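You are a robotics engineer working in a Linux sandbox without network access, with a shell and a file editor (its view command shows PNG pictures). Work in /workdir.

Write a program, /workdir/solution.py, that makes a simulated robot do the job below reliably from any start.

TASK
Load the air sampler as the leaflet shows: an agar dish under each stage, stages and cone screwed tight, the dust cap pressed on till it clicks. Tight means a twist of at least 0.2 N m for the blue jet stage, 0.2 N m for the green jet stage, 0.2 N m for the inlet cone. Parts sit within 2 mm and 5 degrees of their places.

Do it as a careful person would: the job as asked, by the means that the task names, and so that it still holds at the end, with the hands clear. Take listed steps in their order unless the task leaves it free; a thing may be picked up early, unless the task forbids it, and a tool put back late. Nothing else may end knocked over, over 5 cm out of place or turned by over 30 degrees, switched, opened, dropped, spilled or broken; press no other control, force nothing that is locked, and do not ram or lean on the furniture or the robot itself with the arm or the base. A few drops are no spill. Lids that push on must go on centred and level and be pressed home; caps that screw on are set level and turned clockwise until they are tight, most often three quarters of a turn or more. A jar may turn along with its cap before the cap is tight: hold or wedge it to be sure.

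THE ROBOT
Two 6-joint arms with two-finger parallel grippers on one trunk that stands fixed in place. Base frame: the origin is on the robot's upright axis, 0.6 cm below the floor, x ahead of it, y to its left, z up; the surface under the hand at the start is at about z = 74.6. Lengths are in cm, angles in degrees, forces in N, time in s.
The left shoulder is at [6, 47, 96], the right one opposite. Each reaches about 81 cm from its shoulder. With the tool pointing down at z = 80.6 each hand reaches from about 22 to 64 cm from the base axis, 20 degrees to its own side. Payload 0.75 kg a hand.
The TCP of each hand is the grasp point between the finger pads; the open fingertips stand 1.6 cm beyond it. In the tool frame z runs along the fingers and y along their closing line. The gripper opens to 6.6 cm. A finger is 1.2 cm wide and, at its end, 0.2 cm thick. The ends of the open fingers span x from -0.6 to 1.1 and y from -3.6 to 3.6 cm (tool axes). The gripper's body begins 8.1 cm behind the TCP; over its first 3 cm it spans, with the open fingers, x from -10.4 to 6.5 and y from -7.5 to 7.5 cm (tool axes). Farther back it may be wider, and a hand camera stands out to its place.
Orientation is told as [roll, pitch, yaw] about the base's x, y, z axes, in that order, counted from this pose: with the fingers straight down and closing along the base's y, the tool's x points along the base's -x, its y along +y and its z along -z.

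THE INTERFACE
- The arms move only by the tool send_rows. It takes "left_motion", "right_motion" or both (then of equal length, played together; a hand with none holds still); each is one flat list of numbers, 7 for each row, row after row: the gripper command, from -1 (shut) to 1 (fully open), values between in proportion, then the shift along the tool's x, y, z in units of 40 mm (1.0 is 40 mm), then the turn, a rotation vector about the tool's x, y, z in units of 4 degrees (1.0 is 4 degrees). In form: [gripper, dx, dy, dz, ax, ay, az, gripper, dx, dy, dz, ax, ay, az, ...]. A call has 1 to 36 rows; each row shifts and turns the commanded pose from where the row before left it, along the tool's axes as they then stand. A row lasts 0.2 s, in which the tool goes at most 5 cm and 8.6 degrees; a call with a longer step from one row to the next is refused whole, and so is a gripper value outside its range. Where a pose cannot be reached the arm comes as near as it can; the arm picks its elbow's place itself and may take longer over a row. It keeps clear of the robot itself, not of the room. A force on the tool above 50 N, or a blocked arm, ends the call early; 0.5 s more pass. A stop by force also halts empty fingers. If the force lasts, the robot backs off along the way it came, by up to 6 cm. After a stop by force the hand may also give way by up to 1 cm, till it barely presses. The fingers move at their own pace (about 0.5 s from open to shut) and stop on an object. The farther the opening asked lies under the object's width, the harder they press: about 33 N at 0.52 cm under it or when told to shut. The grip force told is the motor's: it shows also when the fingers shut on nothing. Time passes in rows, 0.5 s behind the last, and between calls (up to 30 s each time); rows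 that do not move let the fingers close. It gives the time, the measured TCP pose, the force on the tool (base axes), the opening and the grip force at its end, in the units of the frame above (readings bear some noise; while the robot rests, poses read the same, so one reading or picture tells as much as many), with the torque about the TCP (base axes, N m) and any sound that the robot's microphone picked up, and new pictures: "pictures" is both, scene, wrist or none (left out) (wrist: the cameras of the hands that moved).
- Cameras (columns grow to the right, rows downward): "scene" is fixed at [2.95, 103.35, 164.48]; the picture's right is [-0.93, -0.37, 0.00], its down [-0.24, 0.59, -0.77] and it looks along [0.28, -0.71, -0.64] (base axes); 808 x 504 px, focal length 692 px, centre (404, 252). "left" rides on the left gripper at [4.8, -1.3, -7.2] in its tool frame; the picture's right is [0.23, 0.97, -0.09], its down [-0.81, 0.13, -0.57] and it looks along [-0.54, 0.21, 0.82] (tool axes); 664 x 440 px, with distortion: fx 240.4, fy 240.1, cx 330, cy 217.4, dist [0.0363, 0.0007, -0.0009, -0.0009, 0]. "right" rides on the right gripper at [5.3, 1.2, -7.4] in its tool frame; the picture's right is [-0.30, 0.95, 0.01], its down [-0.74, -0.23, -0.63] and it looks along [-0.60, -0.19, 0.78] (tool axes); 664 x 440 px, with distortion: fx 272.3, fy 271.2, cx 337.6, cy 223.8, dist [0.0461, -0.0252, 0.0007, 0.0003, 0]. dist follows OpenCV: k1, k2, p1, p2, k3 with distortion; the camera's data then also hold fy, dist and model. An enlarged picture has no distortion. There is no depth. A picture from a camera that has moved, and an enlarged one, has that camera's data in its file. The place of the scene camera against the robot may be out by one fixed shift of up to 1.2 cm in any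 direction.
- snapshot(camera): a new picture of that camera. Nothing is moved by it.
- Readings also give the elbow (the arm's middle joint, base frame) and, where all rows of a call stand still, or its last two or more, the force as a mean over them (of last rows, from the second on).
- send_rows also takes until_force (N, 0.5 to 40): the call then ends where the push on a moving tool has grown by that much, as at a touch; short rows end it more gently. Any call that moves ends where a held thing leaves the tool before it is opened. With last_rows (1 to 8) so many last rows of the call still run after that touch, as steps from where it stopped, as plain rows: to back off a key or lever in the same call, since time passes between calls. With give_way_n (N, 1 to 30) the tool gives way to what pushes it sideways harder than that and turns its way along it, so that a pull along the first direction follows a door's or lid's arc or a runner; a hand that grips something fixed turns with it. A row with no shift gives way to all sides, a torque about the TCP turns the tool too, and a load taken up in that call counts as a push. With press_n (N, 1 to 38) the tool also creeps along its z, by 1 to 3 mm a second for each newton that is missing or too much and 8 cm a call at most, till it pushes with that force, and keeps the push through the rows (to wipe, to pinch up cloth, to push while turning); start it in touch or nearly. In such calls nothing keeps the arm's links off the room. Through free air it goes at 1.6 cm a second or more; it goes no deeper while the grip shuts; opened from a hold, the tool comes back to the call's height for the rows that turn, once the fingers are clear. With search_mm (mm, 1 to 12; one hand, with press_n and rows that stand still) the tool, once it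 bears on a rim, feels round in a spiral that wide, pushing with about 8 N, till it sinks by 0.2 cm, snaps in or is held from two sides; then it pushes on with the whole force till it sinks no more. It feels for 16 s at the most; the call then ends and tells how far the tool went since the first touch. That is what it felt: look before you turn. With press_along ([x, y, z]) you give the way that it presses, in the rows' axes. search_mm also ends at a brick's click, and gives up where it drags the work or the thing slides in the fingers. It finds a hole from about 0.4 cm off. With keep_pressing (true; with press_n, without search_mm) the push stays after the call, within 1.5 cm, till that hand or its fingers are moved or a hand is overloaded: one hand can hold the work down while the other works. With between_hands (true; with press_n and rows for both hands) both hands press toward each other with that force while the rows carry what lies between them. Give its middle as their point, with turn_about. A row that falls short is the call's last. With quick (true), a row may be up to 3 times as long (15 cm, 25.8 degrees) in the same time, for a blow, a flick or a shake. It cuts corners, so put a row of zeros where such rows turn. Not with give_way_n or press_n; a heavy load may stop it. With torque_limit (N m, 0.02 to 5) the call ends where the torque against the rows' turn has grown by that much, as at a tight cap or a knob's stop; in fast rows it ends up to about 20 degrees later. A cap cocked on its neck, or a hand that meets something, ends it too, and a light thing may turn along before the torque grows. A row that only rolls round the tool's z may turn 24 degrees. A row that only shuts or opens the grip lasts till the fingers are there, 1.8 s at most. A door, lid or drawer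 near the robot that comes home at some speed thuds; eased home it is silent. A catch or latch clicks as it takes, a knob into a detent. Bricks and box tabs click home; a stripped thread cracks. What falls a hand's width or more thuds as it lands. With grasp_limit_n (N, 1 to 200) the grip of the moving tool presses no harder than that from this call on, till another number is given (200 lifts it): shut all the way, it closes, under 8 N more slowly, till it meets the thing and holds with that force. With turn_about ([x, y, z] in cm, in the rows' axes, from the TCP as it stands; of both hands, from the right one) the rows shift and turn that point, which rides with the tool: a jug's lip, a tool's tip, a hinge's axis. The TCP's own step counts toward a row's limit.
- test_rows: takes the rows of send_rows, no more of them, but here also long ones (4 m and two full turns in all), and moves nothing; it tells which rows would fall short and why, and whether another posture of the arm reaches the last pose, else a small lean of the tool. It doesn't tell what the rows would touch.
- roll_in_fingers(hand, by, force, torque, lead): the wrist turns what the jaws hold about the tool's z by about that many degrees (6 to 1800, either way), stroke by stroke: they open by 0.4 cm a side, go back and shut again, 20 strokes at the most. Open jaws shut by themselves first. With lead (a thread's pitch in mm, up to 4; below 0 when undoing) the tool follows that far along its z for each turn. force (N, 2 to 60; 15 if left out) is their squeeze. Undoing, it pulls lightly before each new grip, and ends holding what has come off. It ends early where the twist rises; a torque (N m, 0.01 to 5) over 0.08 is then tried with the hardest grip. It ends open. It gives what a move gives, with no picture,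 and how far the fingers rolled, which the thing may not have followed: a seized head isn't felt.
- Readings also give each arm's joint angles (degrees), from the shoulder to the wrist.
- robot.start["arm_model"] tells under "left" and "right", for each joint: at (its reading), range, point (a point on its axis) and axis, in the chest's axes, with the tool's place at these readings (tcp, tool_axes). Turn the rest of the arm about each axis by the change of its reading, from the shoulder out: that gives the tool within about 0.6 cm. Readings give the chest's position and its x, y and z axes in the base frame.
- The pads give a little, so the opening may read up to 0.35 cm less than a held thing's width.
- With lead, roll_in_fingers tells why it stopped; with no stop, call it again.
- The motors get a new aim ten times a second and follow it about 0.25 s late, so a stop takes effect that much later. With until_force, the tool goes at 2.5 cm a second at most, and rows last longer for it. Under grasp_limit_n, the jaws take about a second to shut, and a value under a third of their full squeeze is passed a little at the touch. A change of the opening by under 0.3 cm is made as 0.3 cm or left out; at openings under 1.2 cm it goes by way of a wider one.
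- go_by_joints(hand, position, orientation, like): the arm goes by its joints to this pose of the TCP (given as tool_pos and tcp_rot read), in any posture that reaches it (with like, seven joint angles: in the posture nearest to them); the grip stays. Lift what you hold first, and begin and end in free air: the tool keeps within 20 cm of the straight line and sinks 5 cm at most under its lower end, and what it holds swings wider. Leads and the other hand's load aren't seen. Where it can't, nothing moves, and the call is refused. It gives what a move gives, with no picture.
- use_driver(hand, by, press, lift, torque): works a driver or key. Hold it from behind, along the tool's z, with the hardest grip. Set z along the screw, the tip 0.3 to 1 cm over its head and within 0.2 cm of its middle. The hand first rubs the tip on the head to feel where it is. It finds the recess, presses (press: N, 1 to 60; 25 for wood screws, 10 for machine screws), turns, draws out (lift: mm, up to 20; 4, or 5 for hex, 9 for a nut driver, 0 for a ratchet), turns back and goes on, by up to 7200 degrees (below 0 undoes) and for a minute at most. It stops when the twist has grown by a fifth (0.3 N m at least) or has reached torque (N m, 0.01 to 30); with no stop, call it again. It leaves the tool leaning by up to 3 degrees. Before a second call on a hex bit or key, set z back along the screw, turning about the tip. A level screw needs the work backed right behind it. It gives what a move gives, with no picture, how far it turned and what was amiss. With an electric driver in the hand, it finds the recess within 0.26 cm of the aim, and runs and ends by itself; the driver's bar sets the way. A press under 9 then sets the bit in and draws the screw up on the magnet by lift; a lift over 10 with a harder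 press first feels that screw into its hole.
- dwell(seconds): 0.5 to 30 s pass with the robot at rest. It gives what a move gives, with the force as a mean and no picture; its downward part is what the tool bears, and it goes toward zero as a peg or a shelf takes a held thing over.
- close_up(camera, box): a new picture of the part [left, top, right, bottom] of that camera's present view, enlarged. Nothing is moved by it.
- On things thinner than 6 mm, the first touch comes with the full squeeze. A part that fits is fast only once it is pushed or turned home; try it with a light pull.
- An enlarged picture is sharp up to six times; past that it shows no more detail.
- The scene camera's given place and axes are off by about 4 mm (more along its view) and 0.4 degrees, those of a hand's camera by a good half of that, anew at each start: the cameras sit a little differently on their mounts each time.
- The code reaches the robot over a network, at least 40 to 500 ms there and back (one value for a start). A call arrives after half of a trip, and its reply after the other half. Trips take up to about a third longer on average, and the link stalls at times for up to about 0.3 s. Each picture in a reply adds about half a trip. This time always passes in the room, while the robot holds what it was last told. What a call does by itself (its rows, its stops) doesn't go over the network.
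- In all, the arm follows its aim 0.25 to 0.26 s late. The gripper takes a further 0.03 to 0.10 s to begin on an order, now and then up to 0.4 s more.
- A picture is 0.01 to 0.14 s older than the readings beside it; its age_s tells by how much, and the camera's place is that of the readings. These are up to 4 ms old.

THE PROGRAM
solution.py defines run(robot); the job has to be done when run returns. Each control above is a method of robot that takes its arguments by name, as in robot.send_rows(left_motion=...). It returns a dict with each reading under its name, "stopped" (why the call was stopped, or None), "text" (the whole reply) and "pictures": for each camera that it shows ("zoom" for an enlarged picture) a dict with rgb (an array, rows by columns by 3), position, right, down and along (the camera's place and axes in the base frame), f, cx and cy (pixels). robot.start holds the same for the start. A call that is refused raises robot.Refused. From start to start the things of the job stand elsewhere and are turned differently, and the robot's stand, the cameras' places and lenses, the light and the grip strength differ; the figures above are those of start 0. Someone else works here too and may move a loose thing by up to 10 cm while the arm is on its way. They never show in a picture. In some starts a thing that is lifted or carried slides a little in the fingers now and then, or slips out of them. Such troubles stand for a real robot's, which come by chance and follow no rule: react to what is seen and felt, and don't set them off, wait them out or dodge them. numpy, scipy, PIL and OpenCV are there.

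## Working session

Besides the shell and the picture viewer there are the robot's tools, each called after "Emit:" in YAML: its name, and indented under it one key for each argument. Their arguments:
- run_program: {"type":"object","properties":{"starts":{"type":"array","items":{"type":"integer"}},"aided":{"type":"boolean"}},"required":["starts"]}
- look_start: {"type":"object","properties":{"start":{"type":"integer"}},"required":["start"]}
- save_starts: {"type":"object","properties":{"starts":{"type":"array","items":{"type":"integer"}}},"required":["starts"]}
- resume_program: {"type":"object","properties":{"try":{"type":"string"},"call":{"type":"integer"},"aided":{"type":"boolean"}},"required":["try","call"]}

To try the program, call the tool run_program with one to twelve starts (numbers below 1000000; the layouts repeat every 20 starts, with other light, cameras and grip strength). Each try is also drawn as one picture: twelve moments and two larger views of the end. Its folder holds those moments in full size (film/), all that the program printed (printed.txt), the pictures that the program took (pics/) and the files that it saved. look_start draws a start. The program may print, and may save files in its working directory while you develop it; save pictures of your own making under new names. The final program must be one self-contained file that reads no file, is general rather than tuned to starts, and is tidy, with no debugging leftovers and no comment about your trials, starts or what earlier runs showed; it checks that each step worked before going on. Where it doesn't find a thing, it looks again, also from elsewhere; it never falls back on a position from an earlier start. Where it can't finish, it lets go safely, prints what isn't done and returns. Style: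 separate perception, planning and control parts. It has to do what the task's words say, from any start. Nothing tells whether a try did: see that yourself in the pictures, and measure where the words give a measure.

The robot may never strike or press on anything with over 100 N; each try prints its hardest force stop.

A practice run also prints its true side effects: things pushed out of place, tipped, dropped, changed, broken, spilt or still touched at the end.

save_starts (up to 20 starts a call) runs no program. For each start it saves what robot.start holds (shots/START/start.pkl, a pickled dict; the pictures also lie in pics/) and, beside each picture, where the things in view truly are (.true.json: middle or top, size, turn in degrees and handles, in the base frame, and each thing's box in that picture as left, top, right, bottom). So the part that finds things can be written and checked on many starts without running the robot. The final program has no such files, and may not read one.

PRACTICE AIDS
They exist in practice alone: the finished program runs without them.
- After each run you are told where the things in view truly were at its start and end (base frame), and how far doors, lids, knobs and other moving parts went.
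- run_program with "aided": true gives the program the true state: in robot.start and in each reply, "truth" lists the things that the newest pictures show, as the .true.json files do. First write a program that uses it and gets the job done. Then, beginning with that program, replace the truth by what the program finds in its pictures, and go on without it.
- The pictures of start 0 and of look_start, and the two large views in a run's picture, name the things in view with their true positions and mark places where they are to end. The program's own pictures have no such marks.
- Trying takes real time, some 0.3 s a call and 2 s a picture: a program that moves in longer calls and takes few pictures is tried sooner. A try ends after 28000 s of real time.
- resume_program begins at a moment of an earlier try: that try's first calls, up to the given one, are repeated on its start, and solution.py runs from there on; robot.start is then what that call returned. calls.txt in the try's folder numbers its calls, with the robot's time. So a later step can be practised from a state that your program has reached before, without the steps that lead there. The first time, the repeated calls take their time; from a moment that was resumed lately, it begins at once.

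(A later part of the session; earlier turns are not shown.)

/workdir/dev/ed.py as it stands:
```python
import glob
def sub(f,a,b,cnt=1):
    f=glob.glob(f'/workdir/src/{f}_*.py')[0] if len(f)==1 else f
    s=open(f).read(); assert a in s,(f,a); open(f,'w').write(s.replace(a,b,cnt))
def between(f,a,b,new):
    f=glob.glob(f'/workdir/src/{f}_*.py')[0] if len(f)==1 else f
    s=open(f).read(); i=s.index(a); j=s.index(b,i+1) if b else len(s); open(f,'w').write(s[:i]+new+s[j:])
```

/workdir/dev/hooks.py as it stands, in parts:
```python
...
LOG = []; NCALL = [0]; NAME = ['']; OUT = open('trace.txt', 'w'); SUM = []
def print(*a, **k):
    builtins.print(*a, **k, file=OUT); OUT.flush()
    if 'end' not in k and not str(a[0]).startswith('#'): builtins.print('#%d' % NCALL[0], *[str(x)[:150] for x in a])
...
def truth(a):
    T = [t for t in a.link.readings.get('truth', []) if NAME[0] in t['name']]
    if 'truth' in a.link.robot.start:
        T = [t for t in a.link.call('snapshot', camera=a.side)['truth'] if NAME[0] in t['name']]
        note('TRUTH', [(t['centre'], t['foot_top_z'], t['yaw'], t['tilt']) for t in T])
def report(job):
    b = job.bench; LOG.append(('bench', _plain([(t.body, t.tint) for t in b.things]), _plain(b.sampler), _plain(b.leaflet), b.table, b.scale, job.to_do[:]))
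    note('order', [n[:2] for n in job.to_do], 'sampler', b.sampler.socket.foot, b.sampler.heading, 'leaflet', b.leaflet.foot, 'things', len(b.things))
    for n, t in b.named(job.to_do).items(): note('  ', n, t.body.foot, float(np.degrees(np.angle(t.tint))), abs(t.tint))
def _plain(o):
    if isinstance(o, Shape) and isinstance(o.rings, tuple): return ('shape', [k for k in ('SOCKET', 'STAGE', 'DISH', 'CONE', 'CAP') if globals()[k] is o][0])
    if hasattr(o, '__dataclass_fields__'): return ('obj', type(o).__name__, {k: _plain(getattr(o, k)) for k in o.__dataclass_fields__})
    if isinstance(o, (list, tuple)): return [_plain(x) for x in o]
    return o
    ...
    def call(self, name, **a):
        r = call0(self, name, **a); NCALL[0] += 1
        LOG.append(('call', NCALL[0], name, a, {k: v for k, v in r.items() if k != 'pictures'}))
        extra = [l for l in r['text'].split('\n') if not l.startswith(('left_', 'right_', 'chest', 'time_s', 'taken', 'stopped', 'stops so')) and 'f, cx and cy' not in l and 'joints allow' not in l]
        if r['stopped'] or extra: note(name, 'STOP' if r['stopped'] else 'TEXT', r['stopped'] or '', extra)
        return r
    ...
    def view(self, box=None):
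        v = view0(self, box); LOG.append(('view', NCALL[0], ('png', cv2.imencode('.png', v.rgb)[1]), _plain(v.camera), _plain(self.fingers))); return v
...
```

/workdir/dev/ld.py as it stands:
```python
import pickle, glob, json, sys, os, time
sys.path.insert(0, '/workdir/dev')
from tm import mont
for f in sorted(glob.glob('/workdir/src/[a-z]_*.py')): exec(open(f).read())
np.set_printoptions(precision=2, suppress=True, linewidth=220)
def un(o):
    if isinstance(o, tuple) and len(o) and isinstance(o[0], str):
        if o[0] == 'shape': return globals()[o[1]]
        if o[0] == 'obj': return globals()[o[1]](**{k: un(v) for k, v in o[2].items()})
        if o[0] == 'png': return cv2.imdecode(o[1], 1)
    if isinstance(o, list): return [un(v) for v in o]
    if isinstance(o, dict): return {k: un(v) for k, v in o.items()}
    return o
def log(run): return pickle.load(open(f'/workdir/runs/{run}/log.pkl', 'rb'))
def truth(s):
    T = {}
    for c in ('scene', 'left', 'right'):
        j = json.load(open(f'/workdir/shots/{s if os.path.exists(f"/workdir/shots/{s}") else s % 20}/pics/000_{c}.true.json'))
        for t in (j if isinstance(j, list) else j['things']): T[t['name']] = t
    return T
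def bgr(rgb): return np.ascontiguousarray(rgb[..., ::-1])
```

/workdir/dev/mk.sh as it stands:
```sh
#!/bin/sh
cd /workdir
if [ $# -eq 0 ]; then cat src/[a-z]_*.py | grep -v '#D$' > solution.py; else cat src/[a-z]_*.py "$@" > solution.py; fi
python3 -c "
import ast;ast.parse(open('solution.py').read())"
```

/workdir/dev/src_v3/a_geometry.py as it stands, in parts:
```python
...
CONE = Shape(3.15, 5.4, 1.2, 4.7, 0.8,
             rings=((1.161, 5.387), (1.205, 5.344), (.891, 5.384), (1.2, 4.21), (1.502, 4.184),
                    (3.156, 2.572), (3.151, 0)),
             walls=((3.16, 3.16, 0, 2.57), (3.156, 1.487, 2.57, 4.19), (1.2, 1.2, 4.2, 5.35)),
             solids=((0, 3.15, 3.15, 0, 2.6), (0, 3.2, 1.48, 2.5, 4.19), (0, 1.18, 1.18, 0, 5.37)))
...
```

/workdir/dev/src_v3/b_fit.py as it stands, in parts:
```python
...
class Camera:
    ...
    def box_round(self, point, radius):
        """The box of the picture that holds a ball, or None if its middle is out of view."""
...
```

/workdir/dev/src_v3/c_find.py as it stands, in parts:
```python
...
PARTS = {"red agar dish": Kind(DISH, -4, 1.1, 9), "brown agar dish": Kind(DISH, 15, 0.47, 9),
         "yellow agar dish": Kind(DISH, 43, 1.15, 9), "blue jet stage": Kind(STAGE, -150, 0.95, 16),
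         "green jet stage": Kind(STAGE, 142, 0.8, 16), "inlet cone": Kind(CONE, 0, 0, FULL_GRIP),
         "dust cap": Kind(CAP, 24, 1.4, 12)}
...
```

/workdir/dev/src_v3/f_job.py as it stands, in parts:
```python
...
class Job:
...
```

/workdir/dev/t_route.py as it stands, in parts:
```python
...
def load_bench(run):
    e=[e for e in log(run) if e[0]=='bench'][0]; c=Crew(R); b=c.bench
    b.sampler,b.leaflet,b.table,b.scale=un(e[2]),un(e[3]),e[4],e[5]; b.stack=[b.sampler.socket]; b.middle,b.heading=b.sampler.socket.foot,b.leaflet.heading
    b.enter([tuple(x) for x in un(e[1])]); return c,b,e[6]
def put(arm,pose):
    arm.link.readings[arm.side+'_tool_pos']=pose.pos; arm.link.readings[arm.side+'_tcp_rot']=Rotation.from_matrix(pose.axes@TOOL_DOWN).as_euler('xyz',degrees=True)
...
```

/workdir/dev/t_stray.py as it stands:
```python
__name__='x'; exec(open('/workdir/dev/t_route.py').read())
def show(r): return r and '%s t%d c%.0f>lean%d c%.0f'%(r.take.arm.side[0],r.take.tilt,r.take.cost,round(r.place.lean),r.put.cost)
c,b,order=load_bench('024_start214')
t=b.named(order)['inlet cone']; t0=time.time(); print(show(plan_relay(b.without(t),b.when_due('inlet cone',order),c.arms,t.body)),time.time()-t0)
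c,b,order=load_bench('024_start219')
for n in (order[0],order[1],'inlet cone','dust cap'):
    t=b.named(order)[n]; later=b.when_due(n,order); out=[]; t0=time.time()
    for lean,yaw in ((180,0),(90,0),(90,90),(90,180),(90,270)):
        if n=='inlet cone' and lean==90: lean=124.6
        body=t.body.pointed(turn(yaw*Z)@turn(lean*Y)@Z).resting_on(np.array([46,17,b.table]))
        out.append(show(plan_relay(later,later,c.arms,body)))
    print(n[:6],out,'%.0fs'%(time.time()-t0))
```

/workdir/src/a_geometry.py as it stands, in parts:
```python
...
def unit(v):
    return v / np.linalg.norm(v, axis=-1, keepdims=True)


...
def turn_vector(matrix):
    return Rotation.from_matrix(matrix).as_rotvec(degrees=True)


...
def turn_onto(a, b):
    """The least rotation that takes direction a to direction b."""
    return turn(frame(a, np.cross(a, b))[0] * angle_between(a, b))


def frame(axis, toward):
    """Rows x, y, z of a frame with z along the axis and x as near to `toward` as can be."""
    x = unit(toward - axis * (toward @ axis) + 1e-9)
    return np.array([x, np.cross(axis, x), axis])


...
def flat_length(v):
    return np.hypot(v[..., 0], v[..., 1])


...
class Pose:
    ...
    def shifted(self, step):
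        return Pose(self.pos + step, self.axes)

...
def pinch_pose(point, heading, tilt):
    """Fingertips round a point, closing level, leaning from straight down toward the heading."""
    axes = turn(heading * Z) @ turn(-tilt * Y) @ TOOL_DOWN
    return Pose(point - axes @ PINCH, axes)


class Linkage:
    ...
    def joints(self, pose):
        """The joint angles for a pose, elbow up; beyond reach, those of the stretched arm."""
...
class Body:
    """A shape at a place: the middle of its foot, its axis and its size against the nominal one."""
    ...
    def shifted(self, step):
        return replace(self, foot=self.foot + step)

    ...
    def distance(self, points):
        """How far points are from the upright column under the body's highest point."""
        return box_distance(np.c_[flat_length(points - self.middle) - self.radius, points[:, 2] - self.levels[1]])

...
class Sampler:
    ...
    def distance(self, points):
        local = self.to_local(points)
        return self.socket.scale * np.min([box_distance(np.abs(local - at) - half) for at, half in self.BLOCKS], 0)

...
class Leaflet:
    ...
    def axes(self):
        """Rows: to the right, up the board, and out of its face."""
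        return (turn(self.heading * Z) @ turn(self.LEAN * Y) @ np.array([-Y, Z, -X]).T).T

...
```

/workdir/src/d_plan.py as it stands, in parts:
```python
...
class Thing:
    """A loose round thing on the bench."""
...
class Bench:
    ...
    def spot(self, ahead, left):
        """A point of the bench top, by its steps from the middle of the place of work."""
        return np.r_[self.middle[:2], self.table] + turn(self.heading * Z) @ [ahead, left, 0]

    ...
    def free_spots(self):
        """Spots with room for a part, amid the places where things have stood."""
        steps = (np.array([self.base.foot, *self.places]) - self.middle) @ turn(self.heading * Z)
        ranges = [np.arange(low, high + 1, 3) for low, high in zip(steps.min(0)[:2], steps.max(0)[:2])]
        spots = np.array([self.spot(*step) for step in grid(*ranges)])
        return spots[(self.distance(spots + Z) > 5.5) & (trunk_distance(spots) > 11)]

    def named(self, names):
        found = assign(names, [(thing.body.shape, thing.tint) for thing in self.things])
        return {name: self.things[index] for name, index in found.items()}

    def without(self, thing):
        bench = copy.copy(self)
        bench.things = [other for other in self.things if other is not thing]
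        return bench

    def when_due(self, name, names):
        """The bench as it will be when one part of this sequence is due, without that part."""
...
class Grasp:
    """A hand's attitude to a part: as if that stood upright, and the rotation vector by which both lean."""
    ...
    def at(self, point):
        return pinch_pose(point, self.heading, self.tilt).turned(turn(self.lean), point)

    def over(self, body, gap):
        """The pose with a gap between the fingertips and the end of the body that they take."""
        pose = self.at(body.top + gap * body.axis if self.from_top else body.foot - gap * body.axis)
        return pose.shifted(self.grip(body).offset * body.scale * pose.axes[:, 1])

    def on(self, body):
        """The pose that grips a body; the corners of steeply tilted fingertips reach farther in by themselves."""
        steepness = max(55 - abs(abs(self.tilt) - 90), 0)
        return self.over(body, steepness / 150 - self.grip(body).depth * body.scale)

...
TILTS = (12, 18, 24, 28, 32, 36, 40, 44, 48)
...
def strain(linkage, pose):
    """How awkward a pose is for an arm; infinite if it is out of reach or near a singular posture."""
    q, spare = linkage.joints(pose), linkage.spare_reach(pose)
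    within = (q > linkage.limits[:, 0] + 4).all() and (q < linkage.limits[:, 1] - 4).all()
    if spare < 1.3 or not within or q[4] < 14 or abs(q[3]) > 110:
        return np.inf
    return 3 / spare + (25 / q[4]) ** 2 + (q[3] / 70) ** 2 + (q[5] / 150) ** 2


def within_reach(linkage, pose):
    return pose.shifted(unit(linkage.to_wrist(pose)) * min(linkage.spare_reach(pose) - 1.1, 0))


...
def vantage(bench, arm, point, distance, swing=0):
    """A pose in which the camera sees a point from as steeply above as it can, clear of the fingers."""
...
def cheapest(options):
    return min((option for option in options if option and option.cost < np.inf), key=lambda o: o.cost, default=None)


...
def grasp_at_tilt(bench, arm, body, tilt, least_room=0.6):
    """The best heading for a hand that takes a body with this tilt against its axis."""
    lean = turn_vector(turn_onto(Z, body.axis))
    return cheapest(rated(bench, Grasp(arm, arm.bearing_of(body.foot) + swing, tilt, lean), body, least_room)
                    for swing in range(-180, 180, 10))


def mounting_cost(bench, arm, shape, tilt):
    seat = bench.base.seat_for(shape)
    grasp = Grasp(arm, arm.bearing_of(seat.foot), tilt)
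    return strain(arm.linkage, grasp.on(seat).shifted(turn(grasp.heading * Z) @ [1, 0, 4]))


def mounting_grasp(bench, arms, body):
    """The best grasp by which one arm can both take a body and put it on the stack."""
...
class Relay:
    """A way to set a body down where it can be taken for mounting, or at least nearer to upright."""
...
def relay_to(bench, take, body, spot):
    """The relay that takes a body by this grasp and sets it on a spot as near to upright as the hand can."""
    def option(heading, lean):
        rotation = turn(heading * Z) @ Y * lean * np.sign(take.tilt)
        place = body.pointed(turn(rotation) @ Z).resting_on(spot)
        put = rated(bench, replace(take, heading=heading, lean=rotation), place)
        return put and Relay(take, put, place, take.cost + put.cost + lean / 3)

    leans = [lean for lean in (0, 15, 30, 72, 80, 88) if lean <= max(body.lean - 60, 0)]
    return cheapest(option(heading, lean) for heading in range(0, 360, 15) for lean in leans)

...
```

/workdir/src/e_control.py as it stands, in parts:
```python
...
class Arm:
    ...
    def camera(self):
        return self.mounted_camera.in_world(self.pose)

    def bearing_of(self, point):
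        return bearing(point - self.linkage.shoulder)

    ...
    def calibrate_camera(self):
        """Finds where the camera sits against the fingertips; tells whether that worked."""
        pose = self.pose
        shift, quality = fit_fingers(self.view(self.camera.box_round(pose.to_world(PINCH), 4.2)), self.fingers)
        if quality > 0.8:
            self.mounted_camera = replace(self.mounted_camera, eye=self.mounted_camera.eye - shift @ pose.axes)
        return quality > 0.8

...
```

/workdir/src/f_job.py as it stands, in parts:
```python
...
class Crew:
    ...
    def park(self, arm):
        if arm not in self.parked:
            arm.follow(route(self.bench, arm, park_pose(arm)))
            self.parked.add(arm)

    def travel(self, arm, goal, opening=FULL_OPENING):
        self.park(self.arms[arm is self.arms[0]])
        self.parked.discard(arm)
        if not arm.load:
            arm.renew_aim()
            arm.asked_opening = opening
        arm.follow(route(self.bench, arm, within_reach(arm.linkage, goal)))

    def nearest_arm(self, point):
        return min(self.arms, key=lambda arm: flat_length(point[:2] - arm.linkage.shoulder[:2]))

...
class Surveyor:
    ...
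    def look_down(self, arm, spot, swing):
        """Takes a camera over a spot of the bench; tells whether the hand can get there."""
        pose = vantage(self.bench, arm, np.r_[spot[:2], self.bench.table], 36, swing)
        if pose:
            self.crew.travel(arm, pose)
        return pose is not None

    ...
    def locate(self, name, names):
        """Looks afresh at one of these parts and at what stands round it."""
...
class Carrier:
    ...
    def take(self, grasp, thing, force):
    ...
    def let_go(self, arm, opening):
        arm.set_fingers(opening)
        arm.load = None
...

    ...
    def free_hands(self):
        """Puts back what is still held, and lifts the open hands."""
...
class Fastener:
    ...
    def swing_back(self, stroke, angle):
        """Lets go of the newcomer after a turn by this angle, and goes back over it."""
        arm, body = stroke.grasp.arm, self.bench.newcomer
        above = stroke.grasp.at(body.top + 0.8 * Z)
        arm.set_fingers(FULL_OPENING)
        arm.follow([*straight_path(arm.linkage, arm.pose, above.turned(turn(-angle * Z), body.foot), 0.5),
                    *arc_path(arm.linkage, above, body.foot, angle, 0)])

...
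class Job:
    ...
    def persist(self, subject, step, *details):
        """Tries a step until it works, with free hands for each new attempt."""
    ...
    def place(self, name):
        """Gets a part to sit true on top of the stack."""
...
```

```bash
cd /workdir && cat > /tmp/e.py <<'EOF'
exec(open('/workdir/dev/ed.py').read())
sub('a','''    x = unit(toward - axis * (toward @ axis) + 1e-9)
    return np.array([x, np.cross(axis, x), axis])''','''    y = unit(np.cross(axis, toward + 1e-9))
    return np.array([np.cross(y, axis), y, axis])''')
sub('d','''        return put and Relay(take, put, place, take.cost + put.cost + lean / 3)

    leans = [lean for lean in (0, 15, 30, 72, 80, 88) if lean <= max(body.lean - 60, 0)]
''','''        averted = max(place.axis[:2] @ unit(spot[:2]), 0)       # a top that faces away is hard to take next
        return put and Relay(take, put, place, take.cost + put.cost + lean / 3 + 10 * averted)

    leans = (0,) if body.lean < 45 else (0, 15, 30) if take.from_top else (72, 80, 88)
''')
EOF
python3 /tmp/e.py; cat > /tmp/a.py <<'EOF'
__name__='x'; exec(open('/workdir/dev/t_route.py').read())
c,b,order=load_bench('024_start214')
t=b.named(order)['inlet cone']; later=b.when_due('inlet cone',order); b=b.without(t)
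T=[g for a in c.arms for tilt in range(0,79,6) if (g:=grasp_at_tilt(b,a,t.body,tilt,-.6))]; print([(g.tilt,round(g.cost)) for g in T])
S=b.free_spots(); print(len(S))
d = flat_length(S - t.body.foot) / 40 + flat_length(S) / 6 - np.minimum(b.distance(S + Z), 9)
for s in S[np.argsort(d)][:60:6]: print(s, bool(mounting_grasp(later,c.arms,Body(CONE,s,Z,1.03))), [bool(relay_to(b,g,t.body,s)) for g in T])
print([[mounting_cost(later,a,CONE,t)<99 for t in TILTS] for a in c.arms])
EOF
python3 /tmp/a.py
```

```text
[]
103
[30.7   1.61 73.79] True []
[29.67 13.57 73.79] True []
[32.91 10.84 73.79] True []
[35.9  11.1  73.79] True []
[39.15  8.37 73.79] True []
[33.95 -1.12 73.79] True []
[ 45.   -24.25  73.79] True []
[ 42.53 -30.49  73.79] True []
[38.37 17.33 73.79] True []
[ 45.78 -33.22  73.79] True []
[[False, False, False, False, False, False, False, False, False], [False, False, np.True_, np.True_, np.True_, np.True_, np.True_, np.True_, np.True_]]
```

```bash
cd /workdir && cat > /tmp/a.py <<'EOF'
__name__='x'; exec(open('/workdir/dev/t_route.py').read())
c,b,order=load_bench('024_start214')
t=b.named(order)['inlet cone']; b=b.without(t); a=c.arms[0]
for tilt in (54,60,66):
    for sw in (-20,-10,0):
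        g=Grasp(a,a.bearing_of(t.body.foot)+sw,tilt); p=g.on(t.body); print(tilt,sw,a.linkage.joints(p).round(),a.linkage.joints(p.shifted(5*Z)).round())
print(t.body.axis, turn_vector(turn_onto(Z,t.body.axis)), p.axes[2])
EOF
python3 /tmp/a.py
```

```text
54 -20 [ 33.  74.  29.  40.  33. -51.] [ 33.  69.  30.  37.  36. -47.]
54 -10 [ 36.  69.  38.  29.  22. -35.] [ 36.  64.  39.  25.  25. -30.]
54 0 [39. 68. 41.  0. 17. -0.] [39. 63. 42.  0. 21. -0.]
60 -20 [ 32.  71.  38.  61.  26. -72.] [ 32.  65.  40.  55.  28. -65.]
60 -10 [ 35.  68.  46.  58.  14. -64.] [ 35.  62.  48.  46.  16. -51.]
60 0 [39. 66. 48. -0.  5. -0.] [39. 61. 50. -0. 10.  0.]
66 -20 [ 32.  71.  43.  85.  24. -96.] [ 32.  64.  46.  77.  25. -88.]
66 -10 [  35.   67.   51.  105.   13. -110.] [ 35.  61.  53.  88.  12. -93.]
66 0 [  39.   66.   53.  180.    5. -180.] [  39.   60.   55.  180.    1. -180.]
[0. 0. 1.] [0. 0. 0.] [-0.91  0.   -0.41]
```

```bash
cd /workdir && cat > /tmp/e.py <<'EOF'
exec(open('/workdir/dev/ed.py').read())
between('d','''    within = (q > linkage.limits''','''def within_reach''','''    leeway = min((q - linkage.limits[:, 0]).min(), (linkage.limits[:, 1] - q).min())
    if spare < 1.2 or leeway < 0.8 or q[4] < 14 or abs(q[3]) > 110:
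        return np.inf
    return 3 / spare + (3 / leeway) ** 2 + (25 / q[4]) ** 2 + (q[3] / 70) ** 2 + (q[5] / 150) ** 2


''')
sub('f','''        above = stroke.grasp.at(body.top + 0.8 * Z)''','''        above = stroke.grasp.over(body, 0.8)''')
EOF
python3 /tmp/e.py; python3 dev/t_stray.py; cat > dev/drop.py <<'EOF'

# ---- drop experiment ----
def _do(self):
    for arm in self.arms:
        arm.calibrate_camera(); self.crew.park(arm)
    self.persist("sampler", self.surveyor.find_sampler)
    self.to_do = self.persist("leaflet", self.surveyor.read_order)
    self.persist("parts", self.surveyor.search, self.to_do)
    report(self); b = self.bench
    rnd = np.random.default_rng(int(b.table * 1e4))
    for name in self.to_do[:]:
        NAME[0] = name
        try:
            thing = self.surveyor.locate(name, self.to_do)
            g = cheapest(grasp_at_tilt(b.without(thing), a, thing.body, t) for a in self.arms for t in (24, 36))
            if not g: continue
            arm = g.arm; self.carrier.take(g, thing, PARTS[name].grip_force)
            S = b.free_spots(); S = S[(flat_length(S - arm.linkage.shoulder) < 50) & (S[:, 0] > 36)]
            spot = S[b.distance(S + Z).argmax()]
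            self.crew.travel(arm, pinch_pose(spot + rnd.uniform(10, 16) * Z, arm.bearing_of(spot), g.tilt - rnd.uniform(10, 60)))
            self.carrier.let_go(arm, 6.6); self.to_do.remove(name)
            self.surveyor.look_down(arm, spot, 0); arm.view(); n = NCALL[0]
            T = [t for c in (arm.side, 'scene') for t in arm.link.call('snapshot', camera=c)['truth'] if name in t['name']]
            if not T: print(name, 'lost'); continue
            c = np.array(T[0]['centre']); print(name[:6], n, T[0]['tilt'], (c - spot).round())
            LOG.append(('drop', n, name, spot, T[0], _plain([t.body for t in b.things])))
            b.things.append(Thing(Body(thing.body.shape, np.r_[c[:2], b.table], Z, b.scale), 9j))
            box = arm.camera.box_round(c, 6.5)
            if box: arm.view(box)
            a2 = self.crew.nearest_arm(c); p = vantage(b, a2, c, 22, 30)
            if p: self.crew.travel(a2, p); a2.view(a2.camera.box_round(c, 6.5))
        except Mishap as m:
            print(name, m); self.carrier.free_hands()
    self.to_do = []
Job.do = _do
EOF
sh dev/mk.sh dev/hooks.py dev/drop.py
```

```text
l t54 c21>lean0 c8 0.9757192134857178
red ag ['l t-132 c6>lean88 c5', 'l t-120 c2>lean80 c3', 'l t-54 c3>lean15 c3', 'l t-54 c3>lean15 c3', 'l t-60 c3>lean30 c1'] 25s
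blue j ['l t-132 c6>lean88 c4', 'l t-120 c2>lean80 c2', 'l t-42 c6>lean0 c3', 'l t-42 c7>lean0 c3', 'l t-60 c3>lean15 c4'] 26s
inlet  ['l t-132 c6>lean88 c4', 'l t102 c1>lean72 c2', 'l t-78 c6>lean30 c5', 'l t-78 c7>lean30 c5', 'l t-102 c1>lean72 c1'] 33s
dust c ['l t144 c2>lean88 c11', 'l t-120 c2>lean80 c3', 'l t-54 c3>lean15 c3', 'l t-54 c3>lean15 c3', 'l t-60 c3>lean30 c1'] 20s
```

Emit:
run_program:
  starts: [200,201,202,219]
  aided: true

```text
start 200: the program ran to its end; ended at 232 s after 127 calls; force stops 0; side effects: air plate yellow is still touched; picture: runs/025_start200/film.png
truly, at the start (base frame, cm): yellow agar dish middle [45.1, -4.4, 75.2], turned -152.0 degrees; red agar dish middle [47.0, 45.0, 75.2], turned -59.0 degrees; brown agar dish middle [55.8, 25.9, 75.2], turned -14.0 degrees; blue jet stage middle [36.3, 7.2, 76.3], turned 36.0 degrees; green jet stage middle [38.9, -11.7, 76.3], turned 171.0 degrees; inlet cone middle [54.6, 5.2, 77.2], turned -38.0 degrees; orange dust cap middle [38.2, 36.3, 75.3], turned -20.0 degrees
truly, at the end (base frame, cm): yellow agar dish middle [44.9, -4.3, 77.4], turned -152.0 degrees; red agar dish middle [47.0, 45.0, 75.2], turned -59.0 degrees; brown agar dish middle [55.8, 25.9, 75.2], turned -14.0 degrees; blue jet stage middle [36.3, 7.2, 76.3], turned 36.0 degrees; green jet stage middle [38.9, -11.7, 76.3], turned 171.0 degrees; inlet cone middle [54.6, 5.2, 77.2], turned -38.0 degrees; orange dust cap middle [38.2, 36.3, 75.3], turned -20.0 degrees; leaflet middle [72.5, 12.8, 87.0], turned -96.0 degrees
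#127 CRASH _do
    spot = S[b.distance(S + Z).argmax()]
             ~~~~~~~~~~~~~~~~~~~~~~~~^^
ValueError: attempt to get argmax of an empty sequence

start 201: the program ran to its end; ended at 444 s after 231 calls; force stops 0; side effects: none; picture: runs/025_start201/film.png
truly, at the start (base frame, cm): red agar dish middle [58.3, 27.9, 74.8], turned -137.0 degrees; yellow agar dish middle [46.1, -13.1, 74.8], turned 108.0 degrees; brown agar dish middle [35.7, 6.9, 74.8], turned -141.0 degrees; blue jet stage middle [36.4, -14.0, 76.0], turned -86.0 degrees; green jet stage middle [42.3, -27.6, 76.0], turned -106.0 degrees; inlet cone middle [56.9, -11.6, 77.0], turned 122.0 degrees; orange dust cap middle [37.8, 26.0, 74.9], turned -114.0 degrees
truly, at the end (base frame, cm): 
#58 red ag 56 0 [-1. -0.  1.]
#89 blue j 87 0 [-4. -3.  2.]
#119 yellow 117 0 [-3.  0.  1.]
#151 green jet stage lost
#178 brown agar dish lost
#202 inlet cone lost
#228 dust cap lost
#231 The sampler is loaded.

start 202: the program ran to its end; ended at 550 s after 295 calls; force stops 0; side effects: none; picture: runs/025_start202/film.png
truly, at the start (base frame, cm): yellow agar dish middle [53.9, 23.2, 74.3], turned 62.0 degrees; red agar dish middle [33.3, -3.2, 74.3], turned 171.0 degrees; brown agar dish middle [34.1, -15.3, 74.3], turned 80.0 degrees; blue jet stage middle [73.1, -24.6, 75.5], turned 177.0 degrees; green jet stage middle [52.9, -26.3, 75.5], turned -23.0 degrees; inlet cone middle [58.9, -16.4, 76.4], turned -62.0 degrees; orange dust cap middle [46.4, 15.0, 74.5], turned -171.0 degrees
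truly, at the end (base frame, cm): yellow agar dish middle [30.8, 24.4, 74.3], turned -4.0 degrees; red agar dish middle [30.3, 19.0, 74.3], turned 155.0 degrees; blue jet stage middle [29.1, -34.0, 75.5], turned -155.0 degrees; green jet stage middle [31.6, -19.8, 76.8], turned -147.0 degrees; inlet cone middle [46.5, -28.1, 76.3], turned 174.0 degrees; orange dust cap middle [66.9, 24.1, 75.2], turned 2.0 degrees
#96 yellow 94 0 [-6.  5.  1.]
#128 blue j 126 0 [-5. -3.  2.]
#168 brown  166 0 [-5.  4.  1.]
#197 green  195 90 [-5.  9.  3.]
#229 red ag 227 18 [-5.  4.  1.]
#259 inlet  257 125 [10.  1.  3.]
#288 dust c 286 90 [28.  4.  2.]
#295 The sampler is loaded.

start 219: the program ran to its end; ended at 415 s after 210 calls; force stops 0; side effects: air cap is still touched; picture: runs/025_start219/film.png
truly, at the start (base frame, cm): red agar dish middle [57.8, -23.0, 74.2], turned 64.0 degrees; yellow agar dish middle [33.3, -7.2, 74.2], turned 67.0 degrees; brown agar dish middle [62.3, 15.2, 74.2], turned 132.0 degrees; blue jet stage middle [62.1, -1.3, 75.4], turned -142.0 degrees; green jet stage middle [39.2, -27.4, 75.4], turned -5.0 degrees; inlet cone middle [29.3, -22.8, 76.4], turned 96.0 degrees; orange dust cap middle [42.3, 7.3, 74.4], turned 103.0 degrees; leaflet middle [79.6, -14.9, 85.9], turned -95.0 degrees
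truly, at the end (base frame, cm): 
#63 red agar dish the part has moved
#97 yellow 95 0 [ 0. -1.  1.]
#132 green  130 180 [-10.  -6.   2.]
#162 brown  160 0 [ 1. -1.  3.]
#191 inlet cone lost
#210 CRASH _do
    spot = S[b.distance(S + Z).argmax()]
             ~~~~~~~~~~~~~~~~~~~~~~~~^^
ValueError: attempt to get argmax of an empty sequence
```

```bash
cd /workdir && wc -l src/*.py && cat src/a_geometry.py && cat dev/mk.sh dev/ed.py dev/ld.py
```

```text
  415 src/a_geometry.py
  238 src/b_fit.py
  144 src/c_find.py
  373 src/d_plan.py
  214 src/e_control.py
  507 src/f_job.py
 1891 total
"""Loads the air sampler: three agar dishes, two jet stages, the inlet cone and the dust cap.

Lengths are in cm and angles in degrees. The file has five parts: geometry, perception,
planning, control, and the job that ties them together.
"""
import contextlib
import copy
import functools
import itertools
import re
from dataclasses import dataclass, replace

import cv2
import numpy as np
from scipy.optimize import least_squares, linear_sum_assignment
from scipy.spatial.transform import Rotation

# ======================================================================================
# Geometry: rigid motions, the arms' kinematics and the shapes of the parts
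# ======================================================================================

X, Y, Z = np.eye(3)


def unit(v):
    return v / np.linalg.norm(v, axis=-1, keepdims=True)


def turn(vector):
    """The rotation matrix of a rotation vector."""
    return cv2.Rodrigues(np.radians(np.asarray(vector, float)))[0]


def turn_vector(matrix):
    return Rotation.from_matrix(matrix).as_rotvec(degrees=True)


def angle_between(a, b):
    return np.degrees(np.arctan2(np.linalg.norm(np.cross(a, b)), a @ b))


def turn_onto(a, b):
    """The least rotation that takes direction a to direction b."""
    return turn(frame(a, np.cross(a, b))[0] * angle_between(a, b))


def frame(axis, toward):
    """Rows x, y, z of a frame with z along the axis and x as near to `toward` as can be."""
    y = unit(np.cross(axis, toward + 1e-9))
    return np.array([np.cross(y, axis), y, axis])


def bearing(v):
    return np.degrees(np.arctan2(v[1], v[0]))


def flat_length(v):
    return np.hypot(v[..., 0], v[..., 1])


def grid(*ranges):
    """A row for each combination of values from some ranges."""
    return np.stack(np.meshgrid(*ranges), -1).reshape(-1, len(ranges))


def box_distance(excess):
    """The signed distance from a box, given by how much each point lies beyond each pair of faces."""
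    return np.linalg.norm(np.maximum(excess, 0), axis=-1) + np.minimum(excess.max(-1), 0)


@dataclass(frozen=True)
class Pose:
    """The place of a tool and its axes (columns)."""
    pos: np.ndarray
    axes: np.ndarray

    def to_world(self, points):
        return self.pos + points @ self.axes.T

    def to_tool(self, points):
        return (points - self.pos) @ self.axes

    def shifted(self, step):
        return Pose(self.pos + step, self.axes)

    def turned(self, rotation, about):
        return Pose(about + rotation @ (self.pos - about), rotation @ self.axes)

    def toward(self, other, share):
        rotation = turn(share * turn_vector(other.axes @ self.axes.T))
        return Pose(self.pos + share * (other.pos - self.pos), rotation @ self.axes)


TOOL_DOWN = np.diag([-1.0, 1.0, -1.0])
FULL_OPENING = 6.6
PINCH = np.array([0.39, 0.0, 1.6])      # midway between the fingertips, in the tool frame


def trunk_distance(points):
    """How far points are from the platform that carries the arms."""
    return box_distance(points[:, [0, 2]] - [17.2, 86])


def pinch_pose(point, heading, tilt):
    """Fingertips round a point, closing level, leaning from straight down toward the heading."""
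    axes = turn(heading * Z) @ turn(-tilt * Y) @ TOOL_DOWN
    return Pose(point - axes @ PINCH, axes)


class Linkage:
    """An arm's six joints: waist, shoulder, elbow, forearm roll, wrist pitch and wrist roll."""
    UPPER_ARM, FOREARM, HAND, CRANK = 30.585, 30.0, 19.975, 11.227

    def __init__(self, model, chest):
        self.shoulder = np.array(chest) + model["point"][1]
        self.sense = np.sign(model["axis"][0][2])
        self.limits = np.delete(np.array(model["range"]), 2, axis=0)
        self.twist = np.eye(3)      # how the hand is turned off its readings, in the waist's axes

    def chain(self, q):
        """The elbow, the wrist and the tool's pose at these joint angles."""
        waist = turn(self.sense * q[0] * Z)
        elbow = self.shoulder + self.UPPER_ARM * (waist @ turn((q[1] + self.CRANK) * Y))[:, 2]
        forearm = turn((q[1] + q[2]) * Y)
        wrist = elbow + self.FOREARM * waist @ forearm[:, 2]
        hand = turn(self.sense * q[3] * Z) @ turn(q[4] * Y) @ turn(self.sense * q[5] * Z)
        axes = waist @ self.twist @ forearm @ hand
        return elbow, wrist, Pose(wrist + self.HAND * axes[:, 2], axes)

    def pose(self, q):
        return self.chain(q)[2]

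    def torques(self, q, force):
        """The joints' torques (N m) by which the fingertips exert a force."""
        tips = np.array([self.pose(q + step).to_world(PINCH) for step in np.eye(7, 6) * np.degrees(0.01)])
        return (tips[:6] - tips[6]) @ force

    def to_wrist(self, pose):
        return pose.pos - self.HAND * pose.axes[:, 2] - self.shoulder

    def spare_reach(self, pose):
        return self.UPPER_ARM + self.FOREARM - np.linalg.norm(self.to_wrist(pose))

    def corrected(self, q, rotation, step):
        """The linkage whose hand, at these joint angles, is turned about the wrist and shifted by so much more."""
        waist, linkage = turn(self.sense * q[0] * Z), copy.copy(self)
        linkage.twist, linkage.shoulder = waist.T @ rotation @ waist @ self.twist, self.shoulder + step
        return linkage

    def joints(self, pose):
        """The joint angles for a pose, elbow up; beyond reach, those of the stretched arm."""
        wrist = self.to_wrist(pose)
        span, a, b = np.linalg.norm(wrist), self.UPPER_ARM, self.FOREARM
        cosines = [(span ** 2 - a * a - b * b) / (2 * a * b), wrist[2] / span,
                   (span ** 2 + a * a - b * b) / (2 * a * span)]
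        bend, slope, lift = np.degrees(np.arccos(np.clip(cosines, -1, 1)))
        m = (turn(bearing(wrist) * Z) @ self.twist @ turn((slope - lift + bend) * Y)).T @ pose.axes
        pitch = np.degrees(np.arccos(np.clip(m[2, 2], -1, 1)))
        return np.array([self.sense * bearing(wrist), slope - lift - self.CRANK, bend + self.CRANK,
                         self.sense * bearing(m[:, 2]), pitch, self.sense * bearing([-m[2, 0], m[2, 1]])])


@dataclass(frozen=True)
class Grip:
    """Where the fingertips hold an end of a part: their gap, how far in from that end, and how far off its axis."""
    width: float
    depth: float
    offset: float = 0.0


@dataclass(frozen=True)
class Shape:
    """A round part of nominal size, by radii and by heights over its foot."""
    radius: float
    height: float
    top_grip: Grip
    foot_grip: Grip
    sink: float         # how far its foot ends below the top of what it sits on
    rings: tuple        # sharp circular edges: (radius, height)
    walls: tuple        # outer walls: (lower radius, upper radius, lower height, upper height)
    solids: tuple       # what blocks the sight: (inner radius, then as for a wall)


DRUM_WALL = Grip(0.35, 0.7, 2.9)


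def necked(top):
    """A drum that ends in the threaded neck with the recess for a dish."""
    ledge, floor = top - 0.8, top - 0.3
    return Shape(3.15, top, Grip(5.6, 0.42), DRUM_WALL, 0.8,
                 rings=((2.705, top + .01), (2.8, top - .05), (2.572, top - .13), (2.57, floor),
                        (2.81, floor - .01), (2.8, ledge), (3.115, ledge), (3.152, ledge - .05), (3.14, 0)),
                 walls=((3.148, 3.148, 0, ledge), (2.8, 2.8, ledge, top)),
                 solids=((0, 3.12, 3.12, 0, ledge), (0, 2.78, 2.78, 0, floor),
                         (2.58, 2.78, 2.78, 0, top - .14), (2.67, 2.77, 2.77, 0, top)))


SOCKET = necked(1.6)
STAGE = necked(3.5)
DISH = Shape(2.5, 1.3, Grip(5, 0.52), Grip(5, 0.52), 0.3,
             rings=((2.482, 1.26), (2.377, 1.267), (2.37, .4), (2.511, 0)),
             walls=((2.505, 2.505, 0, 1.27),),
             solids=((0, 2.5, 2.5, 0, .4), (2.38, 2.5, 2.5, 0, 1.27)))
CONE = Shape(3.15, 5.4, Grip(2.4, 0.7), DRUM_WALL, 0.8,
             rings=((1.161, 5.387), (1.205, 5.344), (.891, 5.384), (1.2, 4.21), (1.502, 4.184),
                    (3.156, 2.572), (3.151, 0)),
             walls=((3.16, 3.16, 0, 2.57), (3.156, 1.487, 2.57, 4.19), (1.2, 1.2, 4.2, 5.35)),
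             solids=((0, 3.15, 3.15, 0, 2.6), (0, 3.2, 1.48, 2.5, 4.19), (0, 1.18, 1.18, 0, 5.37)))
CAP = Shape(1.5, 1.6, Grip(3, 0.75), Grip(3, 0.75), 1.2,
            rings=((1.401, 1.588), (1.504, 1.487), (1.482, 0)),
            walls=((1.497, 1.497, 0, 1.49),),
            solids=((0, 1.49, 1.49, 0, 1.49), (0, 1.4, 1.4, 0, 1.59)))


@dataclass(frozen=True)
class Body:
    """A shape at a place: the middle of its foot, its axis and its size against the nominal one."""
    shape: Shape
    foot: np.ndarray
    axis: np.ndarray
    scale: float

    def at(self, height):
        """The point on the axis at a nominal height."""
        return self.foot + self.axis * height * self.scale

    @property
    def middle(self):
        return self.at(self.shape.height / 2)

    @property
    def top(self):
        return self.at(self.shape.height)

    @property
    def lean(self):
        return angle_between(self.axis, Z)

    def levels(self):
        """The heights of its lowest and its highest point."""
        heights = [self.at(z)[2] + side * r * self.scale * flat_length(self.axis)
                   for r, z in self.shape.rings for side in (1, -1)]
        return min(heights), max(heights)

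    @property
    def radius(self):
        return self.shape.radius * self.scale

    def shifted(self, step):
        return replace(self, foot=self.foot + step)

    def pointed(self, axis):
        """This body turned about its middle."""
        return replace(self, axis=axis, foot=self.middle - axis * self.shape.height * self.scale / 2)

    def resting_on(self, spot):
        return self.shifted(spot - [*self.middle[:2], self.levels[0]])

    def seat_for(self, shape):
        """Another shape as it sits when it is home on this one."""
        return replace(self, shape=shape, foot=self.at(self.shape.height - shape.sink))

    def joined_with(self, bodies):
        """This body with the edges of all these bodies, which stand on its axis."""
        rises = [(body.shape, (body.foot - self.foot) @ self.axis / self.scale) for body in bodies]
        return replace(self, shape=replace(
            self.shape,
            rings=[(r, z + rise) for shape, rise in rises for r, z in shape.rings],
            walls=[(*r, z0 + rise, z1 + rise) for shape, rise in rises for *r, z0, z1 in shape.walls],
            solids=[(*r, z0 + rise, z1 + rise) for shape, rise in rises for *r, z0, z1 in shape.solids]))

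    def in_tool(self, pose):
        return replace(self, foot=pose.to_tool(self.foot), axis=self.axis @ pose.axes)

    def in_world(self, pose):
        return replace(self, foot=pose.to_world(self.foot), axis=pose.axes @ self.axis)

    def distance(self, points):
        """How far points are from the upright column under the body's highest point."""
        return box_distance(np.c_[flat_length(points - self.middle) - self.radius, points[:, 2] - self.levels[1]])

    def contains(self, points, skin=0.03):
        d = (points - self.foot) / self.scale
        z = d @ self.axis
        r = np.sqrt(np.maximum((d * d).sum(-1) - z * z, 0))
        hit = np.zeros(z.shape, bool)
        for inner, r0, r1, z0, z1 in self.shape.solids:
            outer = r0 + (r1 - r0) * (z - z0) / (z1 - z0)
            hit |= (z > z0 + skin) & (z < z1 - skin) & (r < outer - skin) & (r >= inner + skin * (inner > 0))
        return hit

    def outline(self, eye, spacing):
        """Points and tangents of the sharp edges, and of the walls' contours as seen from the eye."""
        axes = frame(self.axis, eye - self.foot)
        out, _, up = axes @ (eye - self.foot) / self.scale
        points, tangents = [], []
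        for r, z in self.shape.rings:
            t = np.linspace(-np.pi, np.pi, int(2 * np.pi * r / spacing), endpoint=False)
            points.append(np.c_[r * np.cos(t), r * np.sin(t), np.full_like(t, z)])
            tangents.append(np.c_[-np.sin(t), np.cos(t), np.zeros_like(t)])
        for (r0, r1, z0, z1), side in itertools.product(self.shape.walls, (1, -1)):
            cos = (r0 + (r1 - r0) * (up - z0) / (z1 - z0)) / out
            if abs(cos) < 1:
                spoke = np.array([cos, side * np.sqrt(1 - cos * cos), 0])
                low, high = r0 * spoke + z0 * Z, r1 * spoke + z1 * Z
                count = max(2, int(1.5 * np.linalg.norm(high - low) / spacing))
                points.append(low + (np.arange(count)[:, None] + .5) / count * (high - low))
                tangents.append(np.tile(unit(high - low), (count, 1)))
        return self.foot + self.scale * np.vstack(points) @ axes, np.vstack(tangents) @ axes


@dataclass(frozen=True)
class Fingers:
    """The two wedge-shaped fingers of a tool."""
    pose: Pose
    opening: float
    TIP_BACK, TIP_FRONT, TIP_THICKNESS = -0.1, 0.885, 0.19
    BACK_SLOPE, FRONT_SLOPE, INNER_SLOPE, OUTER_SLOPE = -0.355, 0.205, 0.097, 0.432

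    def contains(self, points, skin=0.1):
        x, y, z = np.moveaxis(self.pose.to_tool(points), -1, 0)
        rise, out = PINCH[2] - z, np.abs(y) - self.opening / 2
        return ((rise > -skin) & (rise < 7)
                & (x > self.TIP_BACK + self.BACK_SLOPE * rise - skin)
                & (x < self.TIP_FRONT + self.FRONT_SLOPE * rise + skin)
                & (out > self.INNER_SLOPE * rise - skin)
                & (out < self.TIP_THICKNESS + self.OUTER_SLOPE * rise + skin))

    def outline(self):
        """Points and tangents of the edges near the tips that the hand's own camera sees."""
        points, tangents = [], []
        back = np.array([self.TIP_BACK, self.opening / 2, PINCH[2]])
        front = np.array([self.TIP_FRONT, self.opening / 2, PINCH[2]])
        edges = [(back, front - back), (back, 2 * np.array([self.BACK_SLOPE, self.INNER_SLOPE, -1])),
                 (front + self.TIP_THICKNESS * Y, 2 * np.array([self.FRONT_SLOPE, self.OUTER_SLOPE, -1]))]
        for (start, run_along), side in itertools.product(edges, (1, -1)):
            points.append((start + np.linspace(.12, .88, 14)[:, None] * run_along) * [1, side, 1])
            tangents.append(np.tile(unit(run_along) * [1, side, 1], (14, 1)))
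        return self.pose.to_world(np.vstack(points)), np.vstack(tangents) @ self.pose.axes.T


@dataclass(frozen=True)
class Sampler:
    """The clamped housing under the socket; its heading points away from its display."""
    socket: Body
    heading: float
    HEIGHT, HALF_DEPTH, HALF_WIDTH = 6.0, 5.5, 7.5
    # the housing, its clamps and their feet, and its lead: the middle and the half size of each
    BLOCKS = (((0, 0, -6), (5.5, 7.5, 6)), ((0, 0, -6), (1.4, 9.3, 4.5)), ((0, 0, -6), (1.5, 10.5, 1)),
              ((7, -4, -6), (2.8, 1.2, 2.5)))

    def to_local(self, points):
        return (points - self.socket.foot) @ turn(self.heading * Z) / self.socket.scale

    def contains(self, points):
        at, half = self.BLOCKS[0]
        return (np.abs(self.to_local(points) - at) < half).all(-1)

    def distance(self, points):
        local = self.to_local(points)
        return self.socket.scale * np.min([box_distance(np.abs(local - at) - half) for at, half in self.BLOCKS], 0)

    def top_edges(self):
        corners = np.array([(1, 1, 0), (1, -1, 0), (-1, -1, 0), (-1, 1, 0)]) * [self.HALF_DEPTH, self.HALF_WIDTH, 0]
        corners = self.socket.foot + self.socket.scale * corners @ turn(self.heading * Z).T
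        sides = np.roll(corners, 1, axis=0) - corners
        points = corners + np.linspace(0.1, 0.9, 12)[:, None, None] * sides
        return points.reshape(-1, 3), np.tile(unit(sides), (12, 1))


@dataclass(frozen=True)
class Leaflet:
    """The leaning board, by the middle of its lower edge, the way it faces away from us, and its size."""
    foot: np.ndarray
    heading: float
    scale: float
    WIDTH, HEIGHT, LEAN = 40.0, 28.3, 30.0
    COLUMNS = np.linspace(-19.4, 19.4, 5)
    ROWS = np.array([25.3, 17.05, 8.8, 0.7])

    @property
    def axes(self):
        """Rows: to the right, up the board, and out of its face."""
        return (turn(self.heading * Z) @ turn(self.LEAN * Y) @ np.array([-Y, Z, -X]).T).T

    def panel(self, number):
        """Where a numbered panel shows its new part, across and up the board."""
        row, column = divmod(number - 1, 4)
        return np.array([self.COLUMNS[column:column + 2].mean(), self.ROWS[row] - 3.9])

    def at(self, spots):
        return self.foot + self.scale * spots @ self.axes[:2]

    def outline(self, spacing):
        """Points and tangents of the board's edges and of the lines between its panels."""
        left, right = -self.WIDTH / 2, self.WIDTH / 2
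        lines = [[(left, v), (right, v)] for v in (0, *self.ROWS[:3], self.HEIGHT)]
        lines += [[(u, 0), (u, self.HEIGHT)] for u in (left, right)]
        lines += [[(u, self.ROWS[2 if u else 3]), (u, self.ROWS[0])] for u in self.COLUMNS[1:4]]
        points, tangents = [], []
        for start, end in self.at(np.array(lines)):
            points.append(np.linspace(start, end, 3 + int(np.linalg.norm(end - start) / spacing))[1:-1])
            tangents.append(np.tile(unit(end - start), (len(points[-1]), 1)))
        return np.vstack(points), np.vstack(tangents)

    def distance(self, points):
        across, up, out = self.axes @ (points - self.foot).T
        return box_distance(np.c_[abs(across) - self.scale * self.WIDTH / 2, up - self.scale * self.HEIGHT, out])

    def hides(self, point, eye):
        start, end = (np.array([eye, point]) - self.foot) @ self.axes.T / self.scale
        return end[2] < 0 and abs(start[0] + (end - start)[0] * start[2] / (start - end)[2]) < self.WIDTH / 2


#!/bin/sh
cd /workdir
if [ $# -eq 0 ]; then cat src/[a-z]_*.py | grep -v '#D$' > solution.py; else cat src/[a-z]_*.py "$@" > solution.py; fi
python3 -c "
import ast;ast.parse(open('solution.py').read())"
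import glob
def sub(f,a,b,cnt=1):
    f=glob.glob(f'/workdir/src/{f}_*.py')[0] if len(f)==1 else f
    s=open(f).read(); assert a in s,(f,a); open(f,'w').write(s.replace(a,b,cnt))
def between(f,a,b,new):
    f=glob.glob(f'/workdir/src/{f}_*.py')[0] if len(f)==1 else f
    s=open(f).read(); i=s.index(a); j=s.index(b,i+1) if b else len(s); open(f,'w').write(s[:i]+new+s[j:])
import pickle, glob, json, sys, os, time
sys.path.insert(0, '/workdir/dev')
from tm import mont
for f in sorted(glob.glob('/workdir/src/[a-z]_*.py')): exec(open(f).read())
np.set_printoptions(precision=2, suppress=True, linewidth=220)
def un(o):
    if isinstance(o, tuple) and len(o) and isinstance(o[0], str):
        if o[0] == 'shape': return globals()[o[1]]
        if o[0] == 'obj': return globals()[o[1]](**{k: un(v) for k, v in o[2].items()})
        if o[0] == 'png': return cv2.imdecode(o[1], 1)
    if isinstance(o, list): return [un(v) for v in o]
    if isinstance(o, dict): return {k: un(v) for k, v in o.items()}
    return o
def log(run): return pickle.load(open(f'/workdir/runs/{run}/log.pkl', 'rb'))
def truth(s):
    T = {}
    for c in ('scene', 'left', 'right'):
        j = json.load(open(f'/workdir/shots/{s if os.path.exists(f"/workdir/shots/{s}") else s % 20}/pics/000_{c}.true.json'))
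        for t in (j if isinstance(j, list) else j['things']): T[t['name']] = t
    return T
def bgr(rgb): return np.ascontiguousarray(rgb[..., ::-1])
```

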